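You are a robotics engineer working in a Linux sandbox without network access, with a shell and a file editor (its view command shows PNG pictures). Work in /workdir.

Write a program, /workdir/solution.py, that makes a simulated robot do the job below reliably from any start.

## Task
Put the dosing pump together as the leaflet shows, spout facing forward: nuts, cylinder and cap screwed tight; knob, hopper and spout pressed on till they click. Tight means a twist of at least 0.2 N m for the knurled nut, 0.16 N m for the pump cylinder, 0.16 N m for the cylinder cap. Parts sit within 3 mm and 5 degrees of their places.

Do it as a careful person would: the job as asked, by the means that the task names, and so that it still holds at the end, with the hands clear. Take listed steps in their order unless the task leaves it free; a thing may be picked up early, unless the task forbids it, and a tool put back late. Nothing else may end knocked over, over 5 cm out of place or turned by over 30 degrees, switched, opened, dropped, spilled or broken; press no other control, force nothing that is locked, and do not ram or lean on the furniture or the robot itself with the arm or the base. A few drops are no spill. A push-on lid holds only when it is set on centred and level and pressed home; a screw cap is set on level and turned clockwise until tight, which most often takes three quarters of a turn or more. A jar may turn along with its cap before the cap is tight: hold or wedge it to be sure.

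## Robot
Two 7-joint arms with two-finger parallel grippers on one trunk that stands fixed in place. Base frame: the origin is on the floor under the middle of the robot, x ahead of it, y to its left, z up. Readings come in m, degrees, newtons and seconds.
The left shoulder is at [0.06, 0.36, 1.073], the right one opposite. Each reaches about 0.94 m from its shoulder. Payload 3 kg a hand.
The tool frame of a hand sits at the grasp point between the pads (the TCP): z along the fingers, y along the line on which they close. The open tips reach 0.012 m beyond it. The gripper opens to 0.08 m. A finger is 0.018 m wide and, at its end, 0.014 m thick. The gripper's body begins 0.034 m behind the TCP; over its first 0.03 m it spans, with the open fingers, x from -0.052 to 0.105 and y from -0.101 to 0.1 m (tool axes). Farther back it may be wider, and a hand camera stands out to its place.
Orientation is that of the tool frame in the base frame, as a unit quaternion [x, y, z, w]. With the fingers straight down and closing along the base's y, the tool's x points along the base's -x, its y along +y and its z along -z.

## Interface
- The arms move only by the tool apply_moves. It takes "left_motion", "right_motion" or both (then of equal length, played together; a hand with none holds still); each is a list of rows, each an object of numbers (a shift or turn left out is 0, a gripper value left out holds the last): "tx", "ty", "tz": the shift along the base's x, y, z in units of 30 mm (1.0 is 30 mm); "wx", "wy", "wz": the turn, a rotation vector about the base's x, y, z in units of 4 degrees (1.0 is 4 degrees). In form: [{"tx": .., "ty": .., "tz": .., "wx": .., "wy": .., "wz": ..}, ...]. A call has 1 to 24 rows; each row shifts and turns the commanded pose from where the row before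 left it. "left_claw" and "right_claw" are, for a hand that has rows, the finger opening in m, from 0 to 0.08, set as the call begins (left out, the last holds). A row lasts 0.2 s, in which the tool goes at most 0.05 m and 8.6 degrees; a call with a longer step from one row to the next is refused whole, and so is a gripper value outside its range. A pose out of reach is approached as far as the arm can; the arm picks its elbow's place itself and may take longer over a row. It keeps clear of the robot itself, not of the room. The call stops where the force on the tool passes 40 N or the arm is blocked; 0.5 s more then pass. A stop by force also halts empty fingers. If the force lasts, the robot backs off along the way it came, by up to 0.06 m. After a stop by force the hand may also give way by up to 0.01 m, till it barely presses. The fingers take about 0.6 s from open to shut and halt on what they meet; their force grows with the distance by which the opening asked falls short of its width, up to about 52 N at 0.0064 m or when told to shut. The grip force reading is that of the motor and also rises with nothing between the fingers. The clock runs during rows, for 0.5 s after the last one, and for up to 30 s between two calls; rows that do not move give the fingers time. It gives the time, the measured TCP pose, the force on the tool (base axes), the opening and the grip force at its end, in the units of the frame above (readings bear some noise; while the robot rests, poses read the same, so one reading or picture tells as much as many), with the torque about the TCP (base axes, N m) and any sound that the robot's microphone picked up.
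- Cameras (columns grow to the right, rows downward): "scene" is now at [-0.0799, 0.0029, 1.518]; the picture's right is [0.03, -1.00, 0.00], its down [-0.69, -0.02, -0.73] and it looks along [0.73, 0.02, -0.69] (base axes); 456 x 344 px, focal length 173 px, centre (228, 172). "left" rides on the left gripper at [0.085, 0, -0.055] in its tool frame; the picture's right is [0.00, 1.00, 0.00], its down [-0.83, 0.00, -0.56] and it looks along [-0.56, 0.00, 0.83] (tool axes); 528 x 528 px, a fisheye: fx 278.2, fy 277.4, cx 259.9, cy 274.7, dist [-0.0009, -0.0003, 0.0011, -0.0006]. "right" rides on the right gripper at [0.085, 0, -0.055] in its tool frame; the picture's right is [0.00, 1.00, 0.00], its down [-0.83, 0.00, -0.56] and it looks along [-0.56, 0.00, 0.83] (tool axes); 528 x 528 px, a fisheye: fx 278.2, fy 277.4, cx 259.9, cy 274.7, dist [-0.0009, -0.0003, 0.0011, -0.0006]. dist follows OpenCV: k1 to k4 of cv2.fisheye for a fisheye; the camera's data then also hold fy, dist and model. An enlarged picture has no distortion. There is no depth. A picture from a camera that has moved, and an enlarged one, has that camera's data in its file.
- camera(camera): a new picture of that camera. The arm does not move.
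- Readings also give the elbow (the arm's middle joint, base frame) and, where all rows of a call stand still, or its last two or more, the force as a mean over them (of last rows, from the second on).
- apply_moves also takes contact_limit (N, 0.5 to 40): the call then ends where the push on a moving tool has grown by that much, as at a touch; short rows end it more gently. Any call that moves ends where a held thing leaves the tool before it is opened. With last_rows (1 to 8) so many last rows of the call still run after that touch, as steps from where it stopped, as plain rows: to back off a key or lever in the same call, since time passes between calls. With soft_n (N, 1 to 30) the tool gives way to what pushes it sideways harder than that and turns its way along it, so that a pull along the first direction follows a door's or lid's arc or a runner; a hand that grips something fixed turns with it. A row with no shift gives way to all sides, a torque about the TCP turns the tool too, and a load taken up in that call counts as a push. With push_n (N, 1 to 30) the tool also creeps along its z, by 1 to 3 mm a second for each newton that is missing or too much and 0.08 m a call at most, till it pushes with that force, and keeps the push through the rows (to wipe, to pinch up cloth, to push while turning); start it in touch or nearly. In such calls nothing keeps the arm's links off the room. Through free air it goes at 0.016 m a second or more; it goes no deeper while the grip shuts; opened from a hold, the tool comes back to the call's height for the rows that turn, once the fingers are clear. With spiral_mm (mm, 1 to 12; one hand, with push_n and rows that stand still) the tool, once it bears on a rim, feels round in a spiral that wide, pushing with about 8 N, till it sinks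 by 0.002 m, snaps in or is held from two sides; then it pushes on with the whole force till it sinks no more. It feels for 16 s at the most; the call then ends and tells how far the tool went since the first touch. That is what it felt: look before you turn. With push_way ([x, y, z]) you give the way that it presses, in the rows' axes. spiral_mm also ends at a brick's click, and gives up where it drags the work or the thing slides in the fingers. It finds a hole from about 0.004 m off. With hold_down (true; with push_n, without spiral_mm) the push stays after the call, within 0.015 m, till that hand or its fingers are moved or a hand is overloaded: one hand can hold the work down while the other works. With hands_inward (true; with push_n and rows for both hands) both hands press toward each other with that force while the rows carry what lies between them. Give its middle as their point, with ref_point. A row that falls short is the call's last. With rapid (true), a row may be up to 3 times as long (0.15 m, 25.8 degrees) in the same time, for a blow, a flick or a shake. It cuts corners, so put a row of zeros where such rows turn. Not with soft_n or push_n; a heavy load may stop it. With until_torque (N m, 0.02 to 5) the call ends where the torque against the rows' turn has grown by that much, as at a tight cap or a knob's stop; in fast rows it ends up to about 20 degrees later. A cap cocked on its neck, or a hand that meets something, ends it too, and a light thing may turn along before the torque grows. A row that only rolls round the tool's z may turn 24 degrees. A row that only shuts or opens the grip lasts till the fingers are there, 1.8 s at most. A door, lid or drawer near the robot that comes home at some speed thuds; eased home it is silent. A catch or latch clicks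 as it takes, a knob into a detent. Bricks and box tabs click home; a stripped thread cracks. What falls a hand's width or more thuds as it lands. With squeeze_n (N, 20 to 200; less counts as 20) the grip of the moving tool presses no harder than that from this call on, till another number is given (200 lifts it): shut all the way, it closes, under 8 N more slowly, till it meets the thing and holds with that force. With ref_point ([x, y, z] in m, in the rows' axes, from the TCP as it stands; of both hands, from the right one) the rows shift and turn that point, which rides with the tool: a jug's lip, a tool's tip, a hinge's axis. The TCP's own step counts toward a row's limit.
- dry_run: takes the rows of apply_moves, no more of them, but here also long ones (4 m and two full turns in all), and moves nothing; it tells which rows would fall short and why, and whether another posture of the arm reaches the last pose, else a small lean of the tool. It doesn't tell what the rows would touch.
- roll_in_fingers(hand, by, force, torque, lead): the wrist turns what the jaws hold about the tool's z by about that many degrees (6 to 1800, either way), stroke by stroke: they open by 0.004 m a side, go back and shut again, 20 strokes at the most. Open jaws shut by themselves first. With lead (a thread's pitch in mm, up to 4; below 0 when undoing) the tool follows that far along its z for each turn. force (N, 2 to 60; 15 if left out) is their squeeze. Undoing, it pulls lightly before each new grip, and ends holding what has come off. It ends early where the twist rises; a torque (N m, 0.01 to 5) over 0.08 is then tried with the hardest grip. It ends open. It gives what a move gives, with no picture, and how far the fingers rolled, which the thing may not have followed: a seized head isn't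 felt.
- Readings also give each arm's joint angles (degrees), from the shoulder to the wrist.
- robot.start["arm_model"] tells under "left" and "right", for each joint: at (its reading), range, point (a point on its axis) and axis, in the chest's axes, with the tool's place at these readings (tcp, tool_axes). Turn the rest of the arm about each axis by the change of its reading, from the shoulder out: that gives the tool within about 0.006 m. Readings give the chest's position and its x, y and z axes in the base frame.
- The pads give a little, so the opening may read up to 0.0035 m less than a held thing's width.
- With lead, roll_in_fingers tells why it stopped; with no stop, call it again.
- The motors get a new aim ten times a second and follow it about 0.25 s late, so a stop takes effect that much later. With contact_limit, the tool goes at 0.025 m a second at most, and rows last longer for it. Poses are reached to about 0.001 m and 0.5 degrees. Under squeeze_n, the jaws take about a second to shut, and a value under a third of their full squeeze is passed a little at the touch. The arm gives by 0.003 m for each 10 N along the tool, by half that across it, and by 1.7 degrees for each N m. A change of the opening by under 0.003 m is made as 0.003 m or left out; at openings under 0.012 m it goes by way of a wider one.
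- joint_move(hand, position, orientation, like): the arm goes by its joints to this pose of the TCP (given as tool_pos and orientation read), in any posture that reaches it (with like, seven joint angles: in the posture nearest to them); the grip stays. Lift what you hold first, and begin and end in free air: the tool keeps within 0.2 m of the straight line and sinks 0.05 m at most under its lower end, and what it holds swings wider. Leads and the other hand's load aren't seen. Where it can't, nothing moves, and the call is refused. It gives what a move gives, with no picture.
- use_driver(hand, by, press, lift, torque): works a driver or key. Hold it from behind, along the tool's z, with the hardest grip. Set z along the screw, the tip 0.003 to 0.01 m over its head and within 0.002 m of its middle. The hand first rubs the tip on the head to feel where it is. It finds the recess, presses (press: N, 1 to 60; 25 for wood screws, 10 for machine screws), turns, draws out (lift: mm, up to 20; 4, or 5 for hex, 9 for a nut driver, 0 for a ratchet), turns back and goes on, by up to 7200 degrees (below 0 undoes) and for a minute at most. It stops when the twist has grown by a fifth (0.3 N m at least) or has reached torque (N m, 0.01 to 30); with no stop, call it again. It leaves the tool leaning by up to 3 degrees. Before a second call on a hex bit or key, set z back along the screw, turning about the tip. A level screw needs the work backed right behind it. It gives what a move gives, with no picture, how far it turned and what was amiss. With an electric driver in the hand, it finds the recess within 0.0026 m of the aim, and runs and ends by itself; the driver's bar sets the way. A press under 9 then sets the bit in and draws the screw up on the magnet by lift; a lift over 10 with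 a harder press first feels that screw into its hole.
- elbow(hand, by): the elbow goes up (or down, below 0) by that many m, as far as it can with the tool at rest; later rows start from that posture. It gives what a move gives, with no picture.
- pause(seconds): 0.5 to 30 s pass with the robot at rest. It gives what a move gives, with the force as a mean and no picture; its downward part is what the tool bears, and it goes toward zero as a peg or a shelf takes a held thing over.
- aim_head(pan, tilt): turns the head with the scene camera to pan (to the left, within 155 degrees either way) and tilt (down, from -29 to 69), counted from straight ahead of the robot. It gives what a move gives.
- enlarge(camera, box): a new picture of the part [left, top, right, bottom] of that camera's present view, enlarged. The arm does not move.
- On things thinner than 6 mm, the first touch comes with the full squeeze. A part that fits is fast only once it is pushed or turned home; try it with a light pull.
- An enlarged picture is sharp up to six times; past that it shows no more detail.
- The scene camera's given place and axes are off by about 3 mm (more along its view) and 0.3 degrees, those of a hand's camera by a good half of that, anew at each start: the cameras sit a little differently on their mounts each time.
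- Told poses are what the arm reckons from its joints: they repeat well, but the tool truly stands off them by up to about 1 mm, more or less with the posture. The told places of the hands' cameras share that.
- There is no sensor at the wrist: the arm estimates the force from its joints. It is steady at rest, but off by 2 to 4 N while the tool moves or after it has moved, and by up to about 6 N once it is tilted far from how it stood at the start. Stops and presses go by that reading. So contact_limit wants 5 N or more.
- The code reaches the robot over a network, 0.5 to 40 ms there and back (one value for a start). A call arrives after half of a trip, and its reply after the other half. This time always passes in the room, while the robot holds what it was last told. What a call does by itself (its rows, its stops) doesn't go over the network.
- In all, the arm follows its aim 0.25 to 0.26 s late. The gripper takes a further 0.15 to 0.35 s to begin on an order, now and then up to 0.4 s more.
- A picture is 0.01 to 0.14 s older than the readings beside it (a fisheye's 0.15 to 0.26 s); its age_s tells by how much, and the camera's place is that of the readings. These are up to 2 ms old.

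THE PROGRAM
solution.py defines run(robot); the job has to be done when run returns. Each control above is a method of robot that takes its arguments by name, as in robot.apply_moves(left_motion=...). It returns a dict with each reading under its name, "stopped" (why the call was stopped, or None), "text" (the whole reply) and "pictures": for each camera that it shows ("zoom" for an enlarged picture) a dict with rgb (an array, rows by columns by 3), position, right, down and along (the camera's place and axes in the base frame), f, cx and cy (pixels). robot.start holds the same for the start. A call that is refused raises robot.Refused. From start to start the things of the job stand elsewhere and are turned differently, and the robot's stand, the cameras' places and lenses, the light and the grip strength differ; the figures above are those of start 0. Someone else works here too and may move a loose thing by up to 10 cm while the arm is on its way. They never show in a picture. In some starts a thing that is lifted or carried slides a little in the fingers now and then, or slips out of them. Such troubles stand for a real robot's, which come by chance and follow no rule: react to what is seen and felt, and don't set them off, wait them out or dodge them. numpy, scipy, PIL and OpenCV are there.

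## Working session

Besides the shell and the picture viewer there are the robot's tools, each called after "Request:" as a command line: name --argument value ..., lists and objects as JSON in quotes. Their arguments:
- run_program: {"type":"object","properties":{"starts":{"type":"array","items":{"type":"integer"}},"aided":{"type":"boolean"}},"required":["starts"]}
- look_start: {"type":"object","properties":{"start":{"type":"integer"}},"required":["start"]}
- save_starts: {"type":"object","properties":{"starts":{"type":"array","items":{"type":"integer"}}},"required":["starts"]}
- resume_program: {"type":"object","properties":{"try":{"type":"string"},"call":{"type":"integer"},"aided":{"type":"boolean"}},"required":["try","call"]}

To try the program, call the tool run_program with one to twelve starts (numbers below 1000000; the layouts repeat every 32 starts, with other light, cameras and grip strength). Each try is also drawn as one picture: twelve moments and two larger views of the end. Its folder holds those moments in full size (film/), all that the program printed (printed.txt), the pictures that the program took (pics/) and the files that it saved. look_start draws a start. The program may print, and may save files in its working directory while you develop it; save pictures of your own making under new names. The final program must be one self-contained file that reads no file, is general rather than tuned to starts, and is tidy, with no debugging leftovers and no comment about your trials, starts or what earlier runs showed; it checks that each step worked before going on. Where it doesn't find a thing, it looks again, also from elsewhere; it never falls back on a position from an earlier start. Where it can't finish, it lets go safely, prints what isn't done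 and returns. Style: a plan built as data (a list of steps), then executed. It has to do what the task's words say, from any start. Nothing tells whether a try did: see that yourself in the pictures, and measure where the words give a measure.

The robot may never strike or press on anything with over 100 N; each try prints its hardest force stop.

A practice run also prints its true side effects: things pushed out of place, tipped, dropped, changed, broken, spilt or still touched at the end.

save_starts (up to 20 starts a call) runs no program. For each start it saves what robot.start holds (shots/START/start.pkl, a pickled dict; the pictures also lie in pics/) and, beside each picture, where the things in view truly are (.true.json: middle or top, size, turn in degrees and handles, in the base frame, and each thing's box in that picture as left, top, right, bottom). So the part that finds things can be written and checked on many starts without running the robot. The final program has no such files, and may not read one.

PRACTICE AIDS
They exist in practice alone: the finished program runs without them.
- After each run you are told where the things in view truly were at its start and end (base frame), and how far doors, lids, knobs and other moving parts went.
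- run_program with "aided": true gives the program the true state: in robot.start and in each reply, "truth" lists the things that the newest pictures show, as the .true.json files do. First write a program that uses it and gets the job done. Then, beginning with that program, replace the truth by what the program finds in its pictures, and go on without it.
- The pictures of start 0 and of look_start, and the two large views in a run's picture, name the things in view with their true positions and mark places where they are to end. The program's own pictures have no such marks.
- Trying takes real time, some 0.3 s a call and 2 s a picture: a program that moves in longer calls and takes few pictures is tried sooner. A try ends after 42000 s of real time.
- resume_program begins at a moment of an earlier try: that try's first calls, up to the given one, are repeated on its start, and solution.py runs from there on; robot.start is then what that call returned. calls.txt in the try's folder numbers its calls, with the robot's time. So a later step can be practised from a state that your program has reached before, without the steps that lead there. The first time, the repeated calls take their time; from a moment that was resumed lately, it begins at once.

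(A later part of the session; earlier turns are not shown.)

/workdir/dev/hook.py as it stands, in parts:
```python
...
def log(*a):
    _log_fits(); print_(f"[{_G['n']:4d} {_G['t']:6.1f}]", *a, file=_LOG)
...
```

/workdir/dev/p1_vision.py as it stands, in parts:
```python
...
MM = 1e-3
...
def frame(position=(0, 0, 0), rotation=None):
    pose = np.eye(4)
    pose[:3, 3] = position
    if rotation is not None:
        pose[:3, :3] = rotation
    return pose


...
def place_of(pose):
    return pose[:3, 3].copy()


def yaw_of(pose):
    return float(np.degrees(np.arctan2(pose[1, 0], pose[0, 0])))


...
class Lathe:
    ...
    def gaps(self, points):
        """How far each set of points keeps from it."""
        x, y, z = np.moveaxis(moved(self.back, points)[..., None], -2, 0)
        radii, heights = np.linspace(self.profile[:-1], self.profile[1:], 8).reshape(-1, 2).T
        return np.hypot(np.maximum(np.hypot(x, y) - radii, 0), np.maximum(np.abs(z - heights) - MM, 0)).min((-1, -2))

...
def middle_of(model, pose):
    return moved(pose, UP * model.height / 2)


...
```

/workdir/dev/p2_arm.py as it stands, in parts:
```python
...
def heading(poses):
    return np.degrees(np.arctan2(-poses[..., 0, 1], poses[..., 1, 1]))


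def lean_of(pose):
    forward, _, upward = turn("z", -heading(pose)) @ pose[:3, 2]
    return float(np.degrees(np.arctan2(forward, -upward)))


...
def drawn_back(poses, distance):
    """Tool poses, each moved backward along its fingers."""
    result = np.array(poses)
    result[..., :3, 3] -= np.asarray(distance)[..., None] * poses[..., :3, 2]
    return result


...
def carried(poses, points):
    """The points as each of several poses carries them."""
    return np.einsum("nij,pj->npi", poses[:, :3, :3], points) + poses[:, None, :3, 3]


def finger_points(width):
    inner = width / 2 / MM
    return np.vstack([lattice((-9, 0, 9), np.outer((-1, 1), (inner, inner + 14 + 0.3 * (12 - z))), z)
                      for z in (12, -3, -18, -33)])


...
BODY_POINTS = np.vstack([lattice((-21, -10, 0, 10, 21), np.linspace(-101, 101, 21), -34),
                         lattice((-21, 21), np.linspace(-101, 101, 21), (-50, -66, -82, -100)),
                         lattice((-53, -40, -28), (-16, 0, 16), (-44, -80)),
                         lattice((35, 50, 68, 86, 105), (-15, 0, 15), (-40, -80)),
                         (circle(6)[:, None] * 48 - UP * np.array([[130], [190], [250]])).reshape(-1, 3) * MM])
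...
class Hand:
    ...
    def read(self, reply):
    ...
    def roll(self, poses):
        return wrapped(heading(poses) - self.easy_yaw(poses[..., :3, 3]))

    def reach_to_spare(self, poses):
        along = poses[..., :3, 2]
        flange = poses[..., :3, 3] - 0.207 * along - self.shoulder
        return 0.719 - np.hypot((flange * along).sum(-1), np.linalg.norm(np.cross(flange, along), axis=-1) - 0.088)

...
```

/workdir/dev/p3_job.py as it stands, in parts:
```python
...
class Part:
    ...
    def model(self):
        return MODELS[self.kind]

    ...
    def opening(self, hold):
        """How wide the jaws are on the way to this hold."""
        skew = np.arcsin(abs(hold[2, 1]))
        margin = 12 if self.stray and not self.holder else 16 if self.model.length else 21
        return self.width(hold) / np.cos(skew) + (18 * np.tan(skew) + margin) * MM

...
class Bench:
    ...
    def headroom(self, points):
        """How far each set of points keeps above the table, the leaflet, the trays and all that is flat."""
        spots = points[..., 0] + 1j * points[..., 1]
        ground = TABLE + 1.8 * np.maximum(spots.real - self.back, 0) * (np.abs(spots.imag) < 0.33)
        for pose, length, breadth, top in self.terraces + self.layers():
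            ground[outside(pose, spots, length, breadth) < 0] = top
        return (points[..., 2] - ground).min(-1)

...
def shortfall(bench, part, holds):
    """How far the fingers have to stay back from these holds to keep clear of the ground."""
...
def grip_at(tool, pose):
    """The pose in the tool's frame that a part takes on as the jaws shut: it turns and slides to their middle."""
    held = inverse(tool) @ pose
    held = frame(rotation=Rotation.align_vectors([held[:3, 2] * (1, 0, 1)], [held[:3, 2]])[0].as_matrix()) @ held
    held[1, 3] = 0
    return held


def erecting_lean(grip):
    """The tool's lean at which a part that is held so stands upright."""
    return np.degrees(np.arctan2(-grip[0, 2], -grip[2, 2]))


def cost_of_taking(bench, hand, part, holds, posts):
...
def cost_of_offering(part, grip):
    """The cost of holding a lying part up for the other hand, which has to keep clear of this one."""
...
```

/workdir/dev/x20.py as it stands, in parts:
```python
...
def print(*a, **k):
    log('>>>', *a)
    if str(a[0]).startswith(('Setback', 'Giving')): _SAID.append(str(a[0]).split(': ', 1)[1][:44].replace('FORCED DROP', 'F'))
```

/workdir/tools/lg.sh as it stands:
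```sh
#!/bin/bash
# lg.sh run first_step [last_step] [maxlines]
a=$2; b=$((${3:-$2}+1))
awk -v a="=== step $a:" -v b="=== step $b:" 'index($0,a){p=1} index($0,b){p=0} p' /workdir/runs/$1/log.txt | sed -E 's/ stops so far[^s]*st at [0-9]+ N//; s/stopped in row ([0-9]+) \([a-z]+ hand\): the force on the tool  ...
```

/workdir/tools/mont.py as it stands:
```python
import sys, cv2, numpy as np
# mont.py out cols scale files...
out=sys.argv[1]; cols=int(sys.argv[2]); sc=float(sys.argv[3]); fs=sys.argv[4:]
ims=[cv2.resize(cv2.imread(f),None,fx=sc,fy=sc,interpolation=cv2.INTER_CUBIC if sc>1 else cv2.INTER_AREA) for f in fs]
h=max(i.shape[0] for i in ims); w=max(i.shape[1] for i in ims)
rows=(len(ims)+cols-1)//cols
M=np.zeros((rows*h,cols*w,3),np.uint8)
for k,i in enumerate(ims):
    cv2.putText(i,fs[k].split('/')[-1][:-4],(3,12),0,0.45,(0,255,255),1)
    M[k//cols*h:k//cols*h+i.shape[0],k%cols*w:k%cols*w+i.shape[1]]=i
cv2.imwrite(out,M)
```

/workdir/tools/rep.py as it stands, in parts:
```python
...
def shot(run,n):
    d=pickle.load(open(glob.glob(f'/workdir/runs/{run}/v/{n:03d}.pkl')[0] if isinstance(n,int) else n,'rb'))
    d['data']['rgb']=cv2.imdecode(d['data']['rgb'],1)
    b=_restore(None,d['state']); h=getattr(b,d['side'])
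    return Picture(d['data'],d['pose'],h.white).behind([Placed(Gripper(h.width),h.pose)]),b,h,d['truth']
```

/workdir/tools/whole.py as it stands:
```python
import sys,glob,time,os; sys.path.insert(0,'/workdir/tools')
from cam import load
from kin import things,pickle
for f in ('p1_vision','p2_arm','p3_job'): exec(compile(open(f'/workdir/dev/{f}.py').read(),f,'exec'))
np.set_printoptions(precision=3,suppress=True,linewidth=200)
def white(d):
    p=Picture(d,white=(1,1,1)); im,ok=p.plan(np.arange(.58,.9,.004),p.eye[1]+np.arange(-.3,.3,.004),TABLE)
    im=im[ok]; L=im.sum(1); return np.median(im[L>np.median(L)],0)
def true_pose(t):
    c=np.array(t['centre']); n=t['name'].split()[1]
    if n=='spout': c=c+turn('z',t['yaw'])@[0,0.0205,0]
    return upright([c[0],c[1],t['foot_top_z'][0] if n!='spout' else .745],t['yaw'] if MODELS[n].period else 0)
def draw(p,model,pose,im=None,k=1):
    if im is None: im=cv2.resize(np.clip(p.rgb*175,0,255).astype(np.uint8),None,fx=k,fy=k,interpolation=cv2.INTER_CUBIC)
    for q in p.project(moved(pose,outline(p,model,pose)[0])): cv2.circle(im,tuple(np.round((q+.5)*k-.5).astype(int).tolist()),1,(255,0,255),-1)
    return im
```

```bash
cd /workdir && W=175 tools/lg.sh 041_start16 15 15 400 | tail -130
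```

```text
299 fit stray hopper x1 m [-6] sup 0.26 col 0.15 mid [911.0,-304.0,769.0] tilt 65 | err [28.0,-63.0,-2.0] tilt 65 cpu 4.2
299 fit stray hopper x1 m [0,-2] sup 0.19 col 0.01 mid [979.0,-154.0,789.0] tilt 1 | err [96.0,87.0,18.0] tilt 65 cpu 3.7
300 R r8 dt16.1 claw: 0.08 [854.2,-243.8,882.1] y30 l0 q7 -34 F [-2.2,-2.3,0.2] T0.03 w80.0
302 R r23 dt5.2 claw: 0.08 [854.3,-243.5,882.0] y180 l-0 q7 -184 F [-0.4,0.0,0.4] T0.07 w80.0
p91 303 fit stray hopper x2 m [117,-20,-27] sup 0.64 col 1.00 mid [884.0,-241.0,772.0] tilt 66 | err [1.0,0.0,1.0] tilt 65 cpu 7.5
303 plan mount hopper tilt 66 cost inf
303 plan move hopper tilt 66 at [884.0,-241.0,772.0] cost 28.0 right lean -40 heading 135 waist 74 skew -27 set_down cpu 0.5
304 R r11 dt10.8 claw: 0.08 [876.8,-216.1,843.4] y135 l-40 q7 -128 F [-1.2,-0.7,-0.5] T0.20 w80.0
p92 306 fit hopper sup 0.57 col 1.00 m 115 at [894.3,-281.0,752.9] yaw 101.8 tilt 65.7 shift [-1.0,-0.0,-0.2] | err [0.3,0.4] z 32.9 yaw 0.0 tilt 65
306 R r1 dt0.9  [876.3,-215.7,828.0] y135 l-40 q7 -125 F [-0.9,0.4,-0.5] T0.11 w80.0
307 R r2 dt2.3 cl: 8 [876.1,-216.1,782.7] y135 l-40 q7 -121 F [-1.5,0.7,1.0] T0.11 w80.0
308 R r2 dt1.7 sq: 30,claw: 0.0 [876.1,-216.1,782.7] y135 l-40 q7 -121 F [-1.7,0.3,0.4] T0.14 w63.1
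309 R r3 dt1.1  [876.0,-216.0,802.2] y135 l-40 q7 -122 F [-0.3,-0.1,-1.2] T0.18 w63.1
309 set down hopper
310 R r22 dt5.5  [798.0,-212.0,898.9] y-0 l0 q7 -7 F [-2.0,-0.6,-0.6] T0.10 w63.1
311 R r6 dt1.7  [798.2,-211.9,853.1] y-0 l22 q7 -18 F [-0.6,-1.7,0.7] T0.07 w63.1
312 R r3 dt2.2 cl: 8 [798.0,-212.2,817.5] y-0 l22 q7 -19 F [-0.7,1.0,0.8] T0.14 w63.1
313 R r1 dt1.1 claw: 0.0751 [798.0,-212.1,817.6] y-0 l22 q7 -19 F [-1.8,-0.3,0.9] T0.17 w75.0
314 R r5 dt1.5  [790.1,-211.2,947.2] y-0 l22 q7 -15 F [-1.3,0.5,-0.4] T0.06 w75.0
315 R r5 dt1.6  [790.6,-211.5,947.2] y-0 l0 q7 -7 F [-1.8,-0.5,-0.7] T0.04 w75.0
315 is down [797.0,-212.0,744.0]
316 R r5 dt1.6 claw: 0.08 [797.0,-212.0,881.8] y15 l0 q7 -22 F [-0.9,-1.2,0.5] T0.11 w80.0
318 R r23 dt5.2 claw: 0.08 [797.0,-212.2,881.9] y165 l-0 q7 -171 F [-1.7,0.1,0.4] T-0.04 w80.0
p94 319 fit stray hopper x2 m [149,0,-10] sup 0.68 col 1.00 mid [776.0,-191.0,766.0] tilt 72 | err [1.0,0.0,0.0] tilt 72 cpu 9.9
319 plan mount hopper tilt 72 cost inf
319 plan move hopper tilt 72 at [776.0,-191.0,766.0] cost 25.7 right lean -20 heading 83 waist 74 skew 14 set_down cpu 2.1
320 R r14 dt15.4 claw: 0.0736 [766.0,-215.3,834.3] y83 l-20 q7 -85 F [-0.3,1.3,-1.0] T-0.01 w73.9
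p95 322 fit hopper sup 0.71 col 0.98 m 187 at [791.8,-149.9,751.9] yaw -114.1 tilt 72.1 shift [-0.7,0.2,-0.2] | err [0.6,0.4] z 37.9 yaw 0.0 tilt 72
322 R r1 dt0.9  [765.6,-215.0,820.1] y83 l-20 q7 -85 F [-0.5,-0.1,-1.1] T0.11 w73.9
323 R r2 dt2.3 cl: 8 [765.6,-215.4,774.3] y83 l-20 q7 -84 F [-1.8,0.5,0.1] T0.06 w73.9
324 R r2 dt1.5 sq: 30,claw: 0.0 [765.7,-215.4,774.3] y83 l-20 q7 -84 F [-1.7,0.5,0.1] T0.06 w54.7
325 R r3 dt1.2  [765.4,-214.8,794.7] y83 l-20 q7 -84 F [1.2,-0.4,-1.5] T-0.11 w54.7
325 set down hopper
326 R r13 dt3.4  [730.8,-89.2,847.4] y15 l0 q7 -20 F [-1.7,0.1,-1.1] T0.12 w54.7
327 R r6 dt1.8  [730.9,-89.1,801.9] y15 l-1 q7 -20 F [-0.3,-0.2,0.1] T-0.04 w54.7
328 R r3 dt2.2 cl: 8 [733.0,-89.9,771.1] y14 l-1 q7 -20 F [-0.9,0.6,-0.8] T0.05 w54.7 STOP-contact r3
329 R r1 dt1.1 claw: 0.0667 [732.9,-89.8,771.1] y14 l-1 q7 -20 F [-1.7,0.5,-0.5] T0.07 w66.7
330 R r5 dt1.5  [733.0,-89.7,903.9] y14 l-1 q7 -18 F [-0.3,-0.5,-1.7] T0.06 w66.7
331 R r5 dt1.6  [733.4,-89.5,903.7] y15 l0 q7 -19 F [-0.9,0.2,0.0] T0.10 w66.7
331 is down [805.0,-72.0,772.0] tilt 90
332 R r8 dt2.2 claw: 0.08 [760.4,-82.5,877.6] y45 l-0 q7 -46 F [-2.4,0.4,-0.7] T0.04 w79.6
334 R r20 dt4.6 claw: 0.08 [759.7,-82.7,877.1] y-180 l-0 q7 -177 F [-2.5,-0.5,-0.8] T-0.02 w79.6
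p97 335 fit stray hopper x2 m [130,-7,-11] sup 0.62 col 1.00 mid [775.0,-73.0,761.0] tilt 71 | err [0.0,1.0,-1.0] tilt 71 cpu 8.3
335 plan mount hopper tilt 71 cost inf
335 plan move hopper tilt 71 at [775.0,-73.0,761.0] cost 28.2 right lean 10 heading -176 waist 74 skew -0 set_down cpu 1.9
336 R r5 dt11.9 claw: 0.0673 [748.4,-74.8,830.7] y-176 l10 q7 -177 F [-0.1,0.2,0.6] T-0.08 w67.3
p98 338 fit hopper sup 0.61 col 1.00 m 102 at [817.4,-70.8,746.6] yaw -166.3 tilt 71.0 shift [-1.5,-1.0,0.2] | err [-1.0,0.3] z 33.6 yaw 0.0 tilt 71
338 R r1 dt0.8  [747.7,-75.6,816.3] y-176 l10 q7 -178 F [-0.7,-1.3,0.1] T-0.05 w67.3
339 R r2 dt2.3 cl: 8 [747.8,-75.2,771.4] y-176 l10 q7 -178 F [-0.7,-0.9,-0.1] T-0.09 w67.3
340 R r2 dt1.6 sq: 30,claw: 0.0 [747.8,-75.4,771.0] y-176 l10 q7 -178 F [-0.3,-0.8,-0.5] T-0.09 w54.7
341 R r3 dt1.1  [747.6,-75.2,790.6] y-176 l10 q7 -178 F [0.8,-1.3,-1.3] T0.01 w54.7
341 set down hopper
342 R r12 dt3.2  [621.3,-133.9,849.1] y-165 l-0 q7 -202 F [-0.6,-0.1,-0.1] T0.09 w54.7
343 R r6 dt1.8  [620.6,-133.5,804.4] y-165 l-9 q7 -209 F [-1.0,-0.4,-0.9] T0.19 w54.7
344 R r3 dt2.1 cl: 8 [621.1,-133.5,768.0] y-165 l-9 q7 -209 F [-1.5,-0.9,-0.2] T-0.02 w54.7
345 R r1 dt1.0 claw: 0.0667 [621.1,-133.5,768.0] y-165 l-9 q7 -209 F [-1.5,-0.8,0.1] T-0.03 w66.9
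346 R r5 dt1.5  [618.0,-135.0,899.7] y-165 l-9 q7 -199 F [-1.9,-1.6,-1.2] T0.09 w66.9
347 R r5 dt1.5  [618.0,-134.9,899.7] y-165 l-0 q7 -196 F [-3.1,-0.5,1.2] T-0.05 w66.9
347 is down [692.0,-114.0,768.0] tilt 90
348 R r5 dt1.6 claw: 0.08 [648.0,-125.9,877.3] y-180 l0 q7 -183 F [-2.0,0.1,-1.0] T0.04 w79.8
350 R r23 dt5.3 claw: 0.08 [647.9,-126.1,877.8] y30 l0 q7 -43 F [-2.7,-1.1,-1.6] T0.10 w79.8
p100 351 fit stray hopper x2 m [144,-4,-13] sup 0.66 col 0.99 mid [661.0,-119.0,761.0] tilt 72 | err [-1.0,-0.0,0.0] tilt 72 cpu 8.3
351 plan mount hopper tilt 72 cost inf
351 plan move hopper tilt 72 at [661.0,-119.0,761.0] cost 9.7 left lean -40 heading -150 waist 74 skew -14 set_down cpu 1.9
352 R r14 dt13.5  [499.7,-420.0,1000.1] y1 l-0 q7 -46 F [-0.3,0.0,-0.7] T0.03 w79.8
353 L r24 dt5.4 claw: 0.0736 [636.2,-126.3,829.8] y-150 l-40 q7 -64 F [0.7,1.9,0.6] T-0.07 w73.7
p101 355 fit hopper sup 0.60 col 1.00 m 93 at [703.7,-108.1,747.0] yaw -137.0 tilt 72.2 shift [0.0,-0.1,-0.2] | err [-0.6,-0.3] z 33.0 yaw 0.0 tilt 72
355 L r1 dt0.8  [636.0,-126.0,814.5] y-150 l-40 q7 -63 F [0.8,1.7,-0.8] T0.10 w73.7
356 L r2 dt1.0 cl: 8 [636.0,-126.2,812.9] y-150 l-40 q7 -64 F [0.3,2.9,0.0] T-0.09 w73.7 STOP-contact r1
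356 >>> Setback in setting the hopper in on the IN side,pressing it on: the fingers met something on the way to the hopper
357 L r1 dt1.2 claw: 0.08 [635.9,-126.2,812.9] y-150 l-40 q7 -64 F [0.4,2.7,-0.5] T-0.08 w79.6
358 L r3 dt2.1 cl: 20 [635.8,-126.7,842.9] y-150 l-40 q7 -65 F [1.7,2.1,-1.5] T-0.08 w79.6
359 L r24 dt5.3  [499.5,419.9,999.5] y-102 l0 q7 -110 F [1.6,0.4,0.0] T-0.01 w79.6
360 R r14 dt3.4 claw: 0.08 [661.0,-119.0,877.0] y75 l-0 q7 -83 F [-1.1,-0.1,-1.3] T-0.03 w79.8
362 R r20 dt4.7 claw: 0.08 [661.3,-119.3,877.1] y-60 l-0 q7 46 F [0.0,0.0,-1.2] T-0.12 w79.8
p103 363 fit stray hopper x2 m [137,-8,-9] sup 0.66 col 0.99 mid [662.0,-118.0,761.0] tilt 72 | err [0.0,1.0,0.0] tilt 72 cpu 9.3
363 plan mount hopper tilt 72 cost inf
363 plan move hopper tilt 72 at [662.0,-118.0,761.0] cost 15.7 left lean -40 heading -150 waist 74 skew -14 set_down cpu 1.9
364 R r14 dt14.6  [500.0,-419.8,1000.0] y-52 l-0 q7 6 F [-0.9,0.5,-0.8] T-0.11 w79.8
365 L r24 dt5.3 claw: 0.0736 [636.3,-124.7,829.7] y-150 l-40 q7 -64 F [1.8,2.7,-0.8] T-0.04 w73.7
p104 367 fit hopper sup 0.70 col 0.98 m 110 at [703.5,-108.3,746.9] yaw -172.7 tilt 71.7 shift [-0.9,-1.3,-0.3] | err [-0.7,-0.4] z 32.9 yaw 0.0 tilt 72
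367 L r1 dt0.8  [635.4,-125.9,814.4] y-150 l-40 q7 -64 F [-0.2,2.0,-0.4] T-0.07 w73.7
368 L r2 dt1.2 cl: 8 [635.1,-126.4,812.2] y-150 l-40 q7 -64 F [0.6,0.5,0.9] T0.04 w73.7 STOP-contact r1
368 >>> Setback in setting the hopper in on the IN side,pressing it on: the fingers met something on the way to the hopper
369 L r1 dt1.1 claw: 0.08 [635.0,-126.5,812.2] y-150 l-40 q7 -64 F [1.2,1.1,0.3] T0.01 w79.6
370 L r3 dt2.2 cl: 20 [635.0,-126.0,842.5] y-150 l-40 q7 -65 F [1.5,1.4,-0.7] T0.04 w79.6
371 L r24 dt5.3  [500.0,420.6,1000.1] y-102 l0 q7 -111 F [0.0,1.8,-0.5] T0.02 w79.6
372 R r14 dt3.4 claw: 0.08 [660.8,-118.8,877.1] y-15 l-0 q7 3 F [-0.3,0.0,-0.7] T0.03 w79.8
374 R r23 dt5.2 claw: 0.08 [660.7,-119.2,877.2] y135 l-1 q7 -138 F [-1.7,0.0,0.2] T0.04 w79.8
p106 375 fit stray hopper x2 m [137,-2,-8] sup 0.65 col 1.00 mid [662.0,-119.0,761.0] tilt 72 | err [0.0,0.0,-0.0] tilt 72 cpu 7.9
375 plan mount hopper tilt 72 cost inf
375 plan move hopper tilt 72 at [662.0,-119.0,761.0] cost 21.7 left lean -40 heading -150 waist 74 skew -14 set_down cpu 2.0
376 R r14 dt13.3  [499.4,-419.8,1000.0] y105 l-0 q7 -137 F [-2.8,1.0,0.6] T0.04 w79.8
377 L r24 dt5.3 claw: 0.0736 [637.2,-125.0,829.4] y-150 l-40 q7 -64 F [0.4,1.1,-0.3] T-0.13 w73.7
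p107 379 fit hopper sup 0.62 col 1.00 m 99 at [703.3,-108.3,746.3] yaw -167.3 tilt 71.6 shift [-1.4,-0.8,-0.4] | err [-0.9,-0.4] z 32.3 yaw 0.0 tilt 72
379 L r1 dt0.9  [635.7,-126.6,814.0] y-150 l-39 q7 -64 F [0.6,2.2,0.0] T-0.10 w73.7
380 L r2 dt1.1 cl: 8 [635.7,-126.6,813.1] y-150 l-39 q7 -64 F [1.3,2.2,0.4] T0.09 w73.7 STOP-contact r1
380 >>> Setback in setting the hopper in on the IN side,pressing it on: the fingers met something on the way to the hopper
381 L r1 dt1.1 claw: 0.08 [635.6,-126.6,813.1] y-150 l-39 q7 -64 F [1.2,1.9,-0.1] T0.00 w79.8
382 L r3 dt2.1 cl: 20 [635.5,-126.3,843.3] y-150 l-39 q7 -66 F [-0.1,1.8,-1.3] T-0.07 w79.8
383 L r24 dt5.4  [499.6,420.5,999.7] y-103 l-0 q7 -111 F [0.9,2.1,-0.7] T-0.03 w79.8
384 R r14 dt3.4 claw: 0.08 [661.1,-118.7,876.7] y150 l-0 q7 -151 F [-2.1,-0.6,-0.6] T0.00 w79.8
386 R r24 dt5.4 claw: 0.08 [660.6,-118.2,877.0] y-30 l-0 q7 18 F [-1.1,0.9,0.1] T0.08 w79.8
387 R r2 dt0.9 claw: 0.08 [660.6,-118.4,877.0] y-30 l-0 q7 18 F [-1.2,0.8,0.1] T0.07 w79.8
p109 388 fit stray hopper x2 m [132,-6,-11] sup 0.63 col 1.00 mid [662.0,-119.0,761.0] tilt 72 | err [-0.0,0.0,0.0] tilt 72 cpu 9.4
388 plan mount hopper tilt 72 cost inf
388 plan move hopper tilt 72 at [662.0,-119.0,761.0] cost 32.5 right lean 30 heading 30 waist 74 skew 14 set_down cpu 2.5
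388 plan move hopper tilt 72 at [662.0,-119.0,761.0] cost 32.5 right lean 30 heading 30 waist 74 skew 14 set_down cpu 1.5
388 plan move hopper tilt 72 at [662.0,-119.0,761.0] cost 32.5 right lean 30 heading 30 waist 74 skew 14 set_down cpu 1.3
389 R r12 dt17.8 claw: 0.0736 [635.6,-125.0,830.4] y30 l30 q7 -78 F [-1.1,0.5,-0.7] T0.05 w73.7
p110 391 fit hopper sup 0.93 col 0.98 m 172 at [705.3,-107.3,747.1] yaw 178.9 tilt 71.9 shift [1.5,0.3,0.2] | err [1.0,0.6] z 33.1 yaw 0.0 tilt 72
391 R r1 dt0.9  [637.3,-124.9,815.4] y30 l30 q7 -80 F [-2.1,1.5,-0.5] T0.07 w73.7
392 R r2 dt1.0 cl: 8 [637.2,-125.0,815.1] y30 l30 q7 -80 F [-1.7,-0.7,-1.0] T0.10 w73.7 STOP-contact r1
392 >>> Setback in setting the hopper in on the IN side,pressing it on: the fingers met something on the way to the hopper
393 R r1 dt1.1 claw: 0.08 [637.2,-124.9,815.1] y30 l30 q7 -80 F [-0.7,1.2,-1.4] T0.04 w79.6
394 R r3 dt2.1 cl: 20 [636.8,-124.5,844.6] y30 l30 q7 -76 F [-1.6,-0.8,-0.3] T0.12 w79.6
395 R r14 dt3.5 claw: 0.08 [662.7,-117.6,876.2] y105 l0 q7 -114 F [-0.8,-0.1,-0.1] T0.05 w79.6
397 R r23 dt5.2 claw: 0.08 [662.8,-118.3,876.6] y-45 l-0 q7 31 F [0.1,-0.7,-1.1] T-0.05 w79.6
p112 398 fit stray hopper x2 m [123,123,-4] sup 0.65 col 1.00 mid [662.0,-118.0,761.0] tilt 72 | err [-0.0,1.0,0.0] tilt 72 cpu 11.3
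398 plan mount hopper tilt 72 cost inf
398 plan move hopper tilt 72 at [662.0,-118.0,761.0] cost 25.6 left lean -40 heading -150 waist 74 skew -14 set_down cpu 1.7
399 R r14 dt16.5  [499.9,-419.8,999.7] y-53 l-0 q7 4 F [-0.8,1.2,-0.5] T-0.02 w79.6
400 L r24 dt5.3 claw: 0.0736 [636.1,-125.2,829.9] y-151 l-40 q7 -65 F [0.1,1.9,-1.5] T-0.09 w73.7
p113 402 fit hopper sup 0.69 col 1.00 m 108 at [703.4,-108.3,746.7] yaw -145.4 tilt 71.9 shift [-0.7,-1.1,-0.2] | err [-0.9,-0.4] z 32.7 yaw 0.0 tilt 72
402 L r1 dt1.0  [635.0,-125.9,814.0] y-151 l-40 q7 -64 F [1.4,1.6,-1.3] T0.00 w73.7
403 L r2 dt1.1 cl: 8 [634.8,-126.2,812.3] y-151 l-40 q7 -64 F [1.9,1.3,-1.7] T0.01 w73.7 STOP-contact r1
403 >>> Setback in setting the hopper in on the IN side,pressing it on: the fingers met something on the way to the hopper
404 L r1 dt0.9 claw: 0.08 [634.9,-126.1,812.4] y-151 l-40 q7 -64 F [2.5,1.3,-2.2] T0.00 w79.8
405 L r3 dt2.1 cl: 20 [635.2,-125.4,843.0] y-151 l-40 q7 -66 F [-0.4,2.2,-1.9] T-0.16 w79.8
405 >>> Done: setting the hopper in on the IN side,pressing it on
```

```bash
cd /workdir && ls runs/041_start16 runs/041_start16/film | head -40; grep -n "^356\|^355\|^392" runs/041_start16/calls.txt | cut -c1-600; grep -n "^356 " runs/041_start16/log.txt | cut -c1-500; cat dev/hook.py | sed -n 1,80p
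```

```text
runs/041_start16:
calls.txt
film
film.png
log.txt
pics
printed.txt
s00.pkl
s01.pkl
s02.pkl
s07.pkl
s08.pkl
s11.pkl
s12.pkl
s13.pkl
s14.pkl
s15.pkl
s16.pkl
solution.py
v

runs/041_start16/film:
00_0s.png
01_41s.png
02_79s.png
03_110s.png
04_162s.png
05_229s.png
06_331s.png
07_474s.png
08_669s.png
09_787s.png
10_928s.png
11_1061s.png
355:355 735.6 s apply_moves
356:356 736.6 s apply_moves
392:392 851.0 s apply_moves


# ================================================================ development hook (not part of the final program)
import os, pickle, time as _time
np.set_printoptions(precision=4, suppress=True, linewidth=200)
_LOG = open("log.txt", "w", buffering=1)
_G = dict(n=0, t=0.0, truth=None, pic=0, bench=None, fits=[], picture=None, depth=0)
print_ = print
def log(*a):
    _log_fits(); print_(f"[{_G['n']:4d} {_G['t']:6.1f}]", *a, file=_LOG)
def _mm(v, d=1): return np.round(np.asarray(v, float) / MM, d).tolist()

class Spy:
    def __init__(self, robot): self._r = robot; self.start = robot.start; self.Refused = robot.Refused
    def __getattr__(self, name):
        f = getattr(self._r, name)
        def call(**kw):
            _G['n'] += 1
            try: reply = f(**kw)
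            except self.Refused as e:
                log('REFUSED', name, e); raise
            if 'truth' in reply and name in ('camera', 'enlarge'): _G['truth'] = reply['truth']
            if name in ('camera', 'enlarge'):
                _G['data'] = reply['pictures']['zoom' if name == 'enlarge' else kw['camera']]
                return reply
            t0, _G['t'] = _G['t'], reply.get('t', _G['t'])
            side = kw.get('hand') or ('left' if 'left_motion' in kw else 'right')
            rows = kw.get(side + '_motion', [])
            opts = {k.replace(side + '_', ''): (round(v, 4) if isinstance(v, float) else v) for k, v in kw.items() if not k.endswith('_motion') and k != 'hand'}
            pose = frame(reply[side + '_tool_pos'], Rotation.from_quat(reply[side + '_orientation']).as_matrix())
            extra = [l[:260] for l in reply['text'].split('\n') if l.strip() and not l.startswith(('t:', 'left_', 'right_', 'left joints', 'right joints', 'chest', 'head'))]
            log(f"  {side[0].upper()} {name[:5]} r{len(rows)} dt{_G['t'] - t0:.1f}", opts or '', _mm(pose[:3, 3]), f"y{heading(pose):.0f} l{lean_of(pose):.0f} q7 {reply[side + '_joint angles'][6]:.0f} ez{reply[side + '_elbow'][2]:.2f}",
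                'F', reply[side + '_force'], f"T{reply[side + '_wrist_torque'][2]:.2f}", f"w{reply[side + '_width'] / MM:.1f}", *extra)
            return reply
        return call

def _state(b):
    P = lambda p: (p.kind, p.pose.copy(), p.fast, p.stray, p.doubted, p.holder and p.holder.side)
    return dict(stand=b.stand, loose=[P(p) for p in b.loose], fitted=[P(p) for p in b.fitted], last_seen=dict(b.last_seen), trays=dict(b.trays), front=b.front, back=b.back, snags=list(b.snags), terraces=list(b.terraces), stand_moved=b.stand_moved,
                busy=b.busy and b.busy.side,
                hands=[dict({k: v for k, v in h.__dict__.items() if k not in ('robot', 'bench', 'lens', 'load')}, lens=dict(h.lens.__dict__, rgb=np.zeros((528, 528, 0))),
                            load=h.load and (P(h.load.part), h.load.grip, h.load.goal, h.load.width)) for h in b.hands])
def _restore(robot, s):
    b = Bench.__new__(Bench); hs = []
    for d in s['hands']:
        h = Hand.__new__(Hand); h.__dict__.update(d); h.robot, h.bench = robot, b
        h.lens = Picture.__new__(Picture); h.lens.__dict__.update(d['lens'])
        h.load = d['load'] and Load(Part(*d['load'][0][:5]), d['load'][1], (d['load'][3:] or [h.width])[0], d['load'][2]); h.parked = d.get('parked', d['side'] != s['busy']); hs.append(h)
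    b.hands = b.left, b.right = tuple(hs)
    b.busy = s['busy'] and getattr(b, s['busy'])
    b.stand, b.last_seen, b.trays, b.front = s['stand'], s['last_seen'], s['trays'], s['front']
    b.back = s.get('back', 0.95)
    b.snags, b.stand_moved, b.terraces = s.get('snags', []), s.get('stand_moved', False), s.get('terraces', [])
    b.loose, b.fitted = ([Part(*p[:4], len(p) > 4 and p[4] is True, getattr(b, p[5]) if len(p) > 5 and p[5] else None) for p in s[k]] for k in ('loose', 'fitted'))
    return b

def _flush():
    _log_fits()
    p = _G['picture']
    if p is None: return
    im = np.clip(p.rgb * 175, 0, 255).astype(np.uint8)[:, :, ::-1].copy()
    raw = im.copy()
    for model, seen, points in _G['fits']:
        for q in p.project(points): cv2.circle(im, tuple(np.round(q).astype(int).tolist()), 1, (255, 0, 255) if seen.support > .3 else (0, 200, 255), -1)
    cv2.imwrite(f"v/{_G['pic']:03d}.jpg", im, [1, 85])
    _G['picture'], _G['fits'] = None, []

def _watch(name):
    old = getattr(Hand, name)
    def new(self, *a):
        _flush()
        p = old(self, *a)
        _G['pic'] += 1; _G['picture'] = p
        d = dict(_G['data']); d['rgb'] = cv2.imencode('.png', np.asarray(d['rgb']), [16, 1])[1]
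        pickle.dump(dict(data=d, pose=p.pose, side=self.side, state=_state(_G['bench']), truth=_G['truth'], n=_G['n']), open(f"v/{_G['pic']:03d}.pkl", 'wb'))
        log(f"picture {_G['pic']} {self.side} {name} f{p.focal[0]:.0f}")
        return p
    setattr(Hand, name, new)
_watch('view'); _watch('closeup')
```

```bash
cd /workdir && grep -n "\[ 35[56] \|\[ 39[12] \|\[ 40[5-9] " runs/041_start16/log.txt | cut -c1-520; python3 tools/mont.py /tmp/m.png 3 1 runs/041_start16/v/101.jpg runs/041_start16/v/110.jpg runs/041_start16/film/09_787s.png
```

```text
504:[ 355  735.6]     fit hopper sup 0.60 col 1.00 m 93 at [703.7, -108.1, 747.0] yaw -137.0 tilt 72.2 shift [0.0, -0.1, -0.2] | err [-0.6, -0.3] z 33.0 yaw 0.0 tilt 72
505:[ 355  735.6]   L apply r1 dt0.8  [636.0, -126.0, 814.5] y-150 l-40 q7 -63 ez1.19 F [0.8, 1.7, -0.8] T0.10 w73.7
506:[ 356  736.6]   L apply r2 dt1.0 {'contact_limit': 8} [636.0, -126.2, 812.9] y-150 l-40 q7 -64 ez1.18 F [0.3, 2.9, 0.0] T-0.09 w73.7 stopped in row 1 (left hand): the force on the tool changed by as much as was asked; the commanded pose now lies on the row's line, as far along as the tool got
507:[ 356  736.6] >>> Setback in setting the hopper in on the IN side, pressing it on: the fingers met something on the way to the hopper
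557:[ 391  850.0]     fit hopper sup 0.93 col 0.98 m 172 at [705.3, -107.3, 747.1] yaw 178.9 tilt 71.9 shift [1.5, 0.3, 0.2] | err [1.0, 0.6] z 33.1 yaw 0.0 tilt 72
558:[ 391  850.0]   R apply r1 dt0.9  [637.3, -124.9, 815.4] y30 l30 q7 -80 ez1.23 F [-2.1, 1.5, -0.5] T0.07 w73.7
559:[ 392  851.0]   R apply r2 dt1.0 {'contact_limit': 8} [637.2, -125.0, 815.1] y30 l30 q7 -80 ez1.23 F [-1.7, -0.7, -1.0] T0.10 w73.7 stopped in row 1 (right hand): the force on the tool changed by as much as was asked; the commanded pose now lies on the row's line, as far along as the tool got
560:[ 392  851.0] >>> Setback in setting the hopper in on the IN side, pressing it on: the fingers met something on the way to the hopper
578:[ 405  889.8]   L apply r3 dt2.1 {'contact_limit': 20} [635.2, -125.4, 843.0] y-151 l-40 q7 -66 ez1.20 F [-0.4, 2.2, -1.9] T-0.16 w79.8
579:[ 405  889.8] >>> Done: setting the hopper in on the IN side, pressing it on
580:[ 405  889.8] === step 16: setting the spout in on the OUT side, turning it to face forward, pressing it on   cpu 229 wall 1097
581:[ 406  895.2]   L apply r24 dt5.4  [500.2, 420.4, 1000.5] y-103 l0 q7 -110 ez1.40 F [0.9, 1.5, -0.8] T-0.09 w79.8
582:[ 407  898.6]   R apply r14 dt3.4 {'claw': 0.08} [661.3, -118.8, 876.4] y15 l-0 q7 -27 ez1.20 F [-0.7, -0.6, 0.5] T0.00 w79.6
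583:[ 408  898.6] picture 114 right closeup f536
584:[ 409  903.8]   R apply r23 dt5.2 {'claw': 0.08} [661.3, -119.2, 876.8] y165 l0 q7 -168 ez1.26 F [-0.7, -0.3, -0.9] T0.00 w79.6
```

View /tmp/m.png

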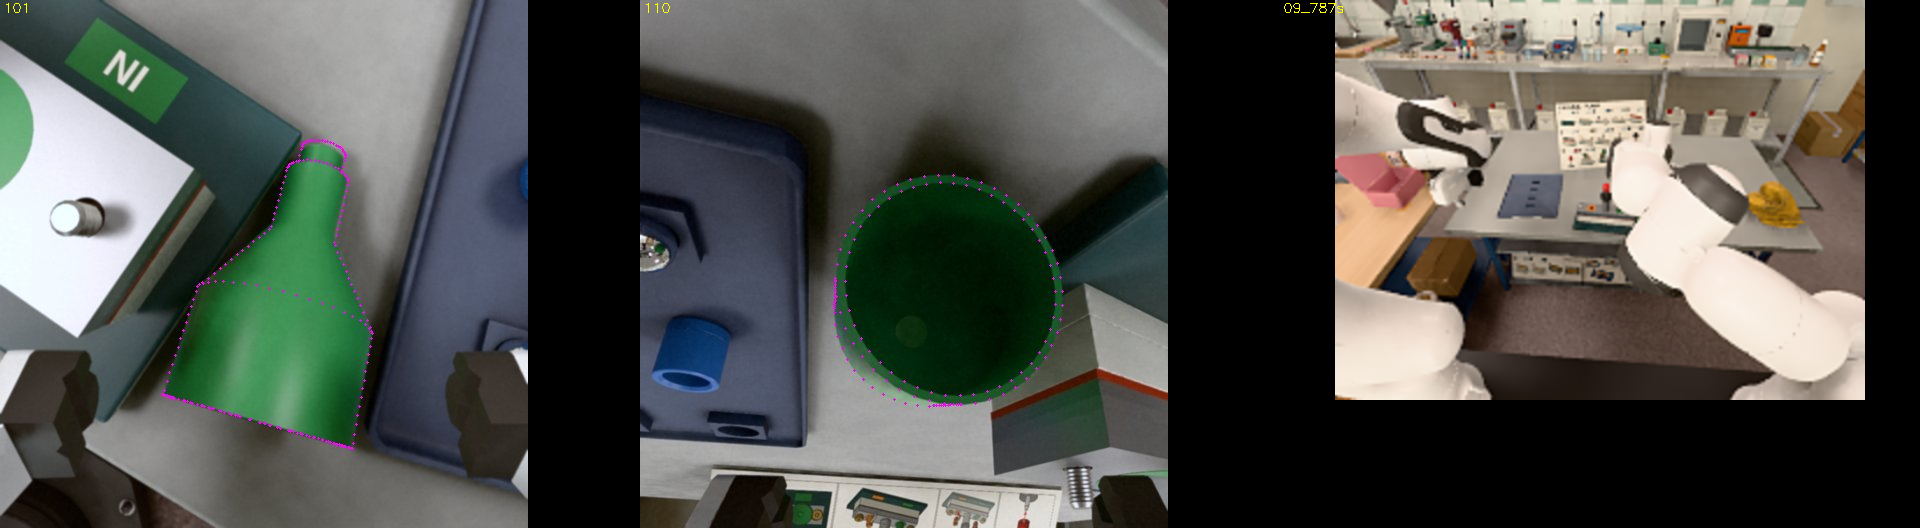

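```bash
cd /workdir && cat > /tmp/fs.py <<'E'
import re,glob,numpy as np
tot={};bad=[]
for f in sorted(glob.glob('runs/0[34]*/log.txt')):
    last={}
    for l in open(f):
        m=re.match(r'\[ *(\d+) +[\d.]+\] +([LR]) (\w+) r(\d+) dt([\d.]+) (\{.*?\})? *\[([-\d., ]+)\] y(\S+) l(\S+)',l)
        if not m: continue
        n,s,_,r,dt,opt,p,y,le=m.groups(); p=np.array(eval(p)); opt=eval(opt) if opt else {}
        cl=opt.get('contact_limit')
        if cl and s in last:
            tot[cl]=tot.get(cl,0)+1
            if 'force on the tool changed' in l and np.linalg.norm(p-last[s])<5 and cl not in (25,):
                bad.append((cl,f[5:16],n,round(float(np.linalg.norm(p-last[s])),1),le,p.round().tolist()))
        last[s]=p
print(tot)
for b in sorted(bad):
    if b[0] in (8,20,36): print(b)
print(sum(b[0]==9 for b in bad), sum(b[0]==14 for b in bad))
E
python3 /tmp/fs.py; cat tools/why.py; cat tools/rep.py | head -30
```

```text
{8: 1001, 36: 91, 30: 56, 16: 14, 20: 271, 14: 405, 9: 279, 25: 235}
(8, '034_start2/', '33', 1.1, '-0', [764.0, 307.0, 799.0])
(8, '034_start3/', '129', 2.1, '2', [785.0, -120.0, 799.0])
(8, '034_start3/', '134', 4.3, '0', [794.0, -193.0, 806.0])
(8, '034_start3/', '30', 3.3, '-0', [754.0, 405.0, 787.0])
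(8, '034_start5/', '33', 0.3, '0', [735.0, 209.0, 796.0])
(8, '034_start7/', '134', 3.6, '0', [759.0, -178.0, 791.0])
(8, '035_start0/', '167', 3.5, '-59', [758.0, -251.0, 798.0])
(8, '035_start29', '112', 4.3, '-78', [621.0, -88.0, 820.0])
(8, '035_start29', '209', 2.1, '-73', [690.0, -130.0, 842.0])
(8, '035_start29', '287', 3.2, '-46', [684.0, -248.0, 783.0])
(8, '035_start29', '382', 4.0, '-70', [779.0, -240.0, 812.0])
(8, '035_start9/', '296', 2.2, '-65', [668.0, -243.0, 817.0])
(8, '037_start17', '525', 1.3, '20', [728.0, -7.0, 888.0])
(8, '037_start17', '532', 0.1, '20', [728.0, -7.0, 890.0])
(8, '038_start39', '243', 3.5, '-10', [757.0, -178.0, 787.0])
(8, '041_start16', '356', 1.6, '-40', [636.0, -126.0, 813.0])
(8, '041_start16', '368', 2.3, '-40', [635.0, -126.0, 812.0])
(8, '041_start16', '380', 0.9, '-39', [636.0, -127.0, 813.0])
(8, '041_start16', '392', 0.3, '30', [637.0, -125.0, 815.0])
(8, '041_start16', '403', 1.7, '-40', [635.0, -126.0, 812.0])
5 16
# why.py run picture kind : cost breakdown of the holds for a stray part
exec(open('/workdir/tools/rep.py').read())
def breakdown(b,hand,part,hold,posts):
    pose=(part.pose@hold)[None]; back=shortfall(b,part,pose); p=drawn_back(pose,back); body=carried(p,BODY_POINTS)
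    return (f"{hand.side[0]} head {heading(p)[0]:.0f} lean {lean_of(p[0]):.0f} side {np.degrees(np.arcsin(p[0,2,1])):.0f} rel {np.degrees(np.arccos(-hold[2,2])):.0f} w {hold[2,3]/MM:.0f} | reach {hand.reach_to_spare(p)[0]/MM:.0f}/{hand.reach_to_spare(raised(p,.18))[0]/MM:.0f} roll {hand.roll(p)[0]:.0f} "
        f"body {gaps(body,posts)[0]/MM:.0f} ground {b.headroom(body)[0]/MM:.0f} fing {gaps(carried(p,finger_points(part.opening)),posts)[0]/MM:.0f} back {back[0]/MM:.1f}")
def why(b,part,top=3):
    posts=b.posts(part); b.snags=[]
    print(part.kind,'mid',middle_of(part.model,part.pose),'axis',part.pose[:3,2],'stand',place_of(b.stand),round(yaw_of(b.stand)))
    for hand in b.hands:
        holds=np.vstack(part.holds()); holds=holds[(part.pose@holds)[:,2,2]<-.55]
        cost=cost_of_taking(b,hand,part,holds,posts)
        for i in np.argsort(cost)[:top]: print(f'  {cost[i]:.0f}',breakdown(b,hand,part,holds[i],posts))
if __name__=='__main__':
    p,b,h,tr=shot(sys.argv[1],int(sys.argv[2])); part=next(q for q in b.loose if q.kind==sys.argv[3]); why(b,part)
# replay helpers: load a picture saved by the hook
exec(open('/workdir/tools/whole.py').read())
_h=open('/workdir/dev/hook.py').read()
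exec(_h[_h.index('def _restore'):_h.index('def _flush')])
def shot(run,n):
    d=pickle.load(open(glob.glob(f'/workdir/runs/{run}/v/{n:03d}.pkl')[0] if isinstance(n,int) else n,'rb'))
    d['data']['rgb']=cv2.imdecode(d['data']['rgb'],1)
    b=_restore(None,d['state']); h=getattr(b,d['side'])
    return Picture(d['data'],d['pose'],h.white).behind([Placed(Gripper(h.width),h.pose)]),b,h,d['truth']
```

```bash
cd /workdir && cat > tools/why.py <<'E'
# why.py run picture kind : cost breakdown of the holds for a stray part
exec(open('/workdir/tools/rep.py').read())
def breakdown(b,hand,part,hold,posts):
    back=shortfall(b,part,hold[None]); p=drawn_back((part.pose@hold)[None],back); body=carried(p,BODY_POINTS)
    grip=grip_at(drawn_back(hold,back[0]),frame())
    own=min([s.gaps(carried(drawn_back(hold[None],back),np.vstack([BODY_POINTS,finger_points(part.opening(hold))])))[0] for s in part.model.shapes if isinstance(s,Lathe)] or [0])
    return (f"{hand.side[0]} head {heading(p)[0]:.0f} lean {lean_of(p[0]):.0f} skew {np.degrees(np.arcsin(hold[2,1])):.0f} erect {erecting_lean(grip):.0f} w {hold[2,3]/MM:.0f} | reach {hand.reach_to_spare(p)[0]/MM:.0f} roll {hand.roll(p)[0]:.0f} "
        f"body {gaps(body,posts)[0]/MM:.0f} ground {b.headroom(body)[0]/MM:.0f} fing {gaps(carried(p,finger_points(part.opening(hold))),posts)[0]/MM:.0f} own {own/MM:.0f} back {back[0]/MM:.1f} offer {cost_of_offering(part,grip):.0f}")
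def why(b,part,top=3):
    posts=b.posts(part); b.snags=[]
    print(part.kind,'mid',middle_of(part.model,part.pose).round(3),'axis',part.pose[:3,2].round(2),'stand',place_of(b.stand).round(3),round(yaw_of(b.stand)))
    rows=[]
    for hand in b.hands:
        for holds in part.holds():
            holds=holds[(part.pose@holds)[:,2,2]<-.55]
            if len(holds):
                cost=cost_of_taking(b,hand,part,holds,posts); i=np.argmin(cost)
                grip=grip_at(drawn_back(holds[i],shortfall(b,part,holds[i][None])[0]),frame())
                rows.append((cost[i],cost_of_offering(part,grip),hand,holds[i]))
    for key in (lambda r:r[0],lambda r:r[0]+r[1]):
        for r in sorted(rows,key=key)[:top]: print(f'  {r[0]:.0f}',breakdown(b,r[2],part,r[3],posts))
        print('  --')
if __name__=='__main__':
    for n in sys.argv[2].split(','):
        p,b,h,tr=shot(sys.argv[1],int(n)); part=next(q for q in b.loose if q.kind==sys.argv[3]); why(b,part)
E
python3 tools/why.py 041_start16 92,95,98,101 hopper
```

```text
hopper mid [ 0.884 -0.241  0.772] axis [-0.24  0.88  0.41] stand [0.654 0.026 0.74 ] 86
  22 r head 135 lean -40 skew -27 erect 22 w 74 | reach 26 roll 80 body 29 ground 38 fing 40 own 3 back 0.0 offer inf
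  28 r head 120 lean -40 skew -14 erect 25 w 74 | reach -1 roll 65 body 32 ground 30 fing 50 own 4 back 0.0 offer inf
  34 r head 135 lean -30 skew -27 erect 32 w 74 | reach 17 roll 80 body 36 ground 49 fing 40 own 2 back 0.0 offer inf
  --
  125 r head 60 lean 20 skew 40 erect 77 w 22 | reach -1 roll 9 body -3 ground 16 fing 42 own 0 back 3.6 offer 2
  160 r head 75 lean 30 skew 27 erect 92 w 22 | reach -11 roll 23 body -1 ground 3 fing 31 own 1 back 0.0 offer 2
  174 r head 75 lean 20 skew 27 erect 82 w 22 | reach -16 roll 23 body -1 ground 20 fing 35 own 0 back 0.3 offer 2
  --
hopper mid [ 0.776 -0.191  0.766] axis [-0.35 -0.88  0.31] stand [0.654 0.026 0.74 ] 86
  1 r head 83 lean -20 skew 14 erect -91 w 74 | reach 54 roll 27 body 31 ground 53 fing 8 own 6 back 0.0 offer inf
  2 r head 83 lean -10 skew 14 erect -81 w 74 | reach 68 roll 27 body 36 ground 56 fing 8 own 4 back 0.0 offer inf
  4 r head 83 lean -30 skew 14 erect -101 w 74 | reach 37 roll 27 body 25 ground 42 fing 7 own 4 back 0.0 offer inf
  --
  35 r head -97 lean 20 skew -14 erect 91 w 22 | reach 20 roll -157 body 30 ground 22 fing 2 own 4 back 1.8 offer 2
  39 r head -97 lean 10 skew -14 erect 81 w 22 | reach 36 roll -157 body 26 ground 36 fing 3 own 3 back 0.7 offer 2
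  28 r head -97 lean 30 skew -14 erect 101 w 74 | reach 37 roll -153 body 25 ground 17 fing 7 own 4 back 0.0 offer 16
  --
hopper mid [ 0.775 -0.073  0.761] axis [-0.94 -0.06  0.32] stand [0.654 0.026 0.74 ] 86
  2 r head -176 lean 10 skew -0 erect 81 w 74 | reach 21 roll 116 body 34 ground 49 fing 47 own 4 back 0.0 offer 1186
  3 r head 169 lean 10 skew 14 erect 81 w 74 | reach 25 roll 101 body 32 ground 49 fing 43 own 4 back 0.0 offer 1275
  3 r head 4 lean -10 skew -0 erect -81 w 74 | reach 21 roll -64 body 9 ground 18 fing 47 own 4 back 0.0 offer inf
  --
  57 r head -176 lean 0 skew -0 erect 71 w 22 | reach 5 roll 118 body 40 ground 37 fing 78 own 0 back 0.0 offer 2
  60 r head 169 lean 0 skew 14 erect 71 w 22 | reach 5 roll 103 body 24 ground 37 fing 72 own 0 back 0.0 offer 2
  63 r head 154 lean 0 skew 28 erect 69 w 22 | reach 5 roll 88 body 25 ground 37 fing 69 own 0 back 0.0 offer 3
  --
hopper mid [ 0.661 -0.119  0.761] axis [-0.92 -0.24  0.3 ] stand [0.654 0.026 0.74 ] 86
  9 l head -150 lean -40 skew -14 erect 32 w 74 | reach 70 roll -65 body 28 ground 29 fing 7 own 3 back 0.0 offer inf
  14 r head 30 lean 30 skew 14 erect -42 w 74 | reach 246 roll -37 body 21 ground 12 fing 8 own 2 back 0.0 offer inf
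  14 l head -150 lean -30 skew -14 erect 42 w 74 | reach 69 roll -65 body 21 ground 38 fing 8 own 2 back 0.0 offer inf
  --
  72 r head 165 lean -0 skew 28 erect 70 w 22 | reach 128 roll 98 body 3 ground 47 fing 15 own 0 back 11.4 offer 2
  92 r head 165 lean 10 skew 28 erect 80 w 22 | reach 98 roll 98 body 11 ground 37 fing 16 own 0 back 12.9 offer 2
  98 r head 150 lean 10 skew 42 erect 76 w 22 | reach 105 roll 83 body 9 ground 12 fing 25 own 0 back 12.9 offer 2
  --
```

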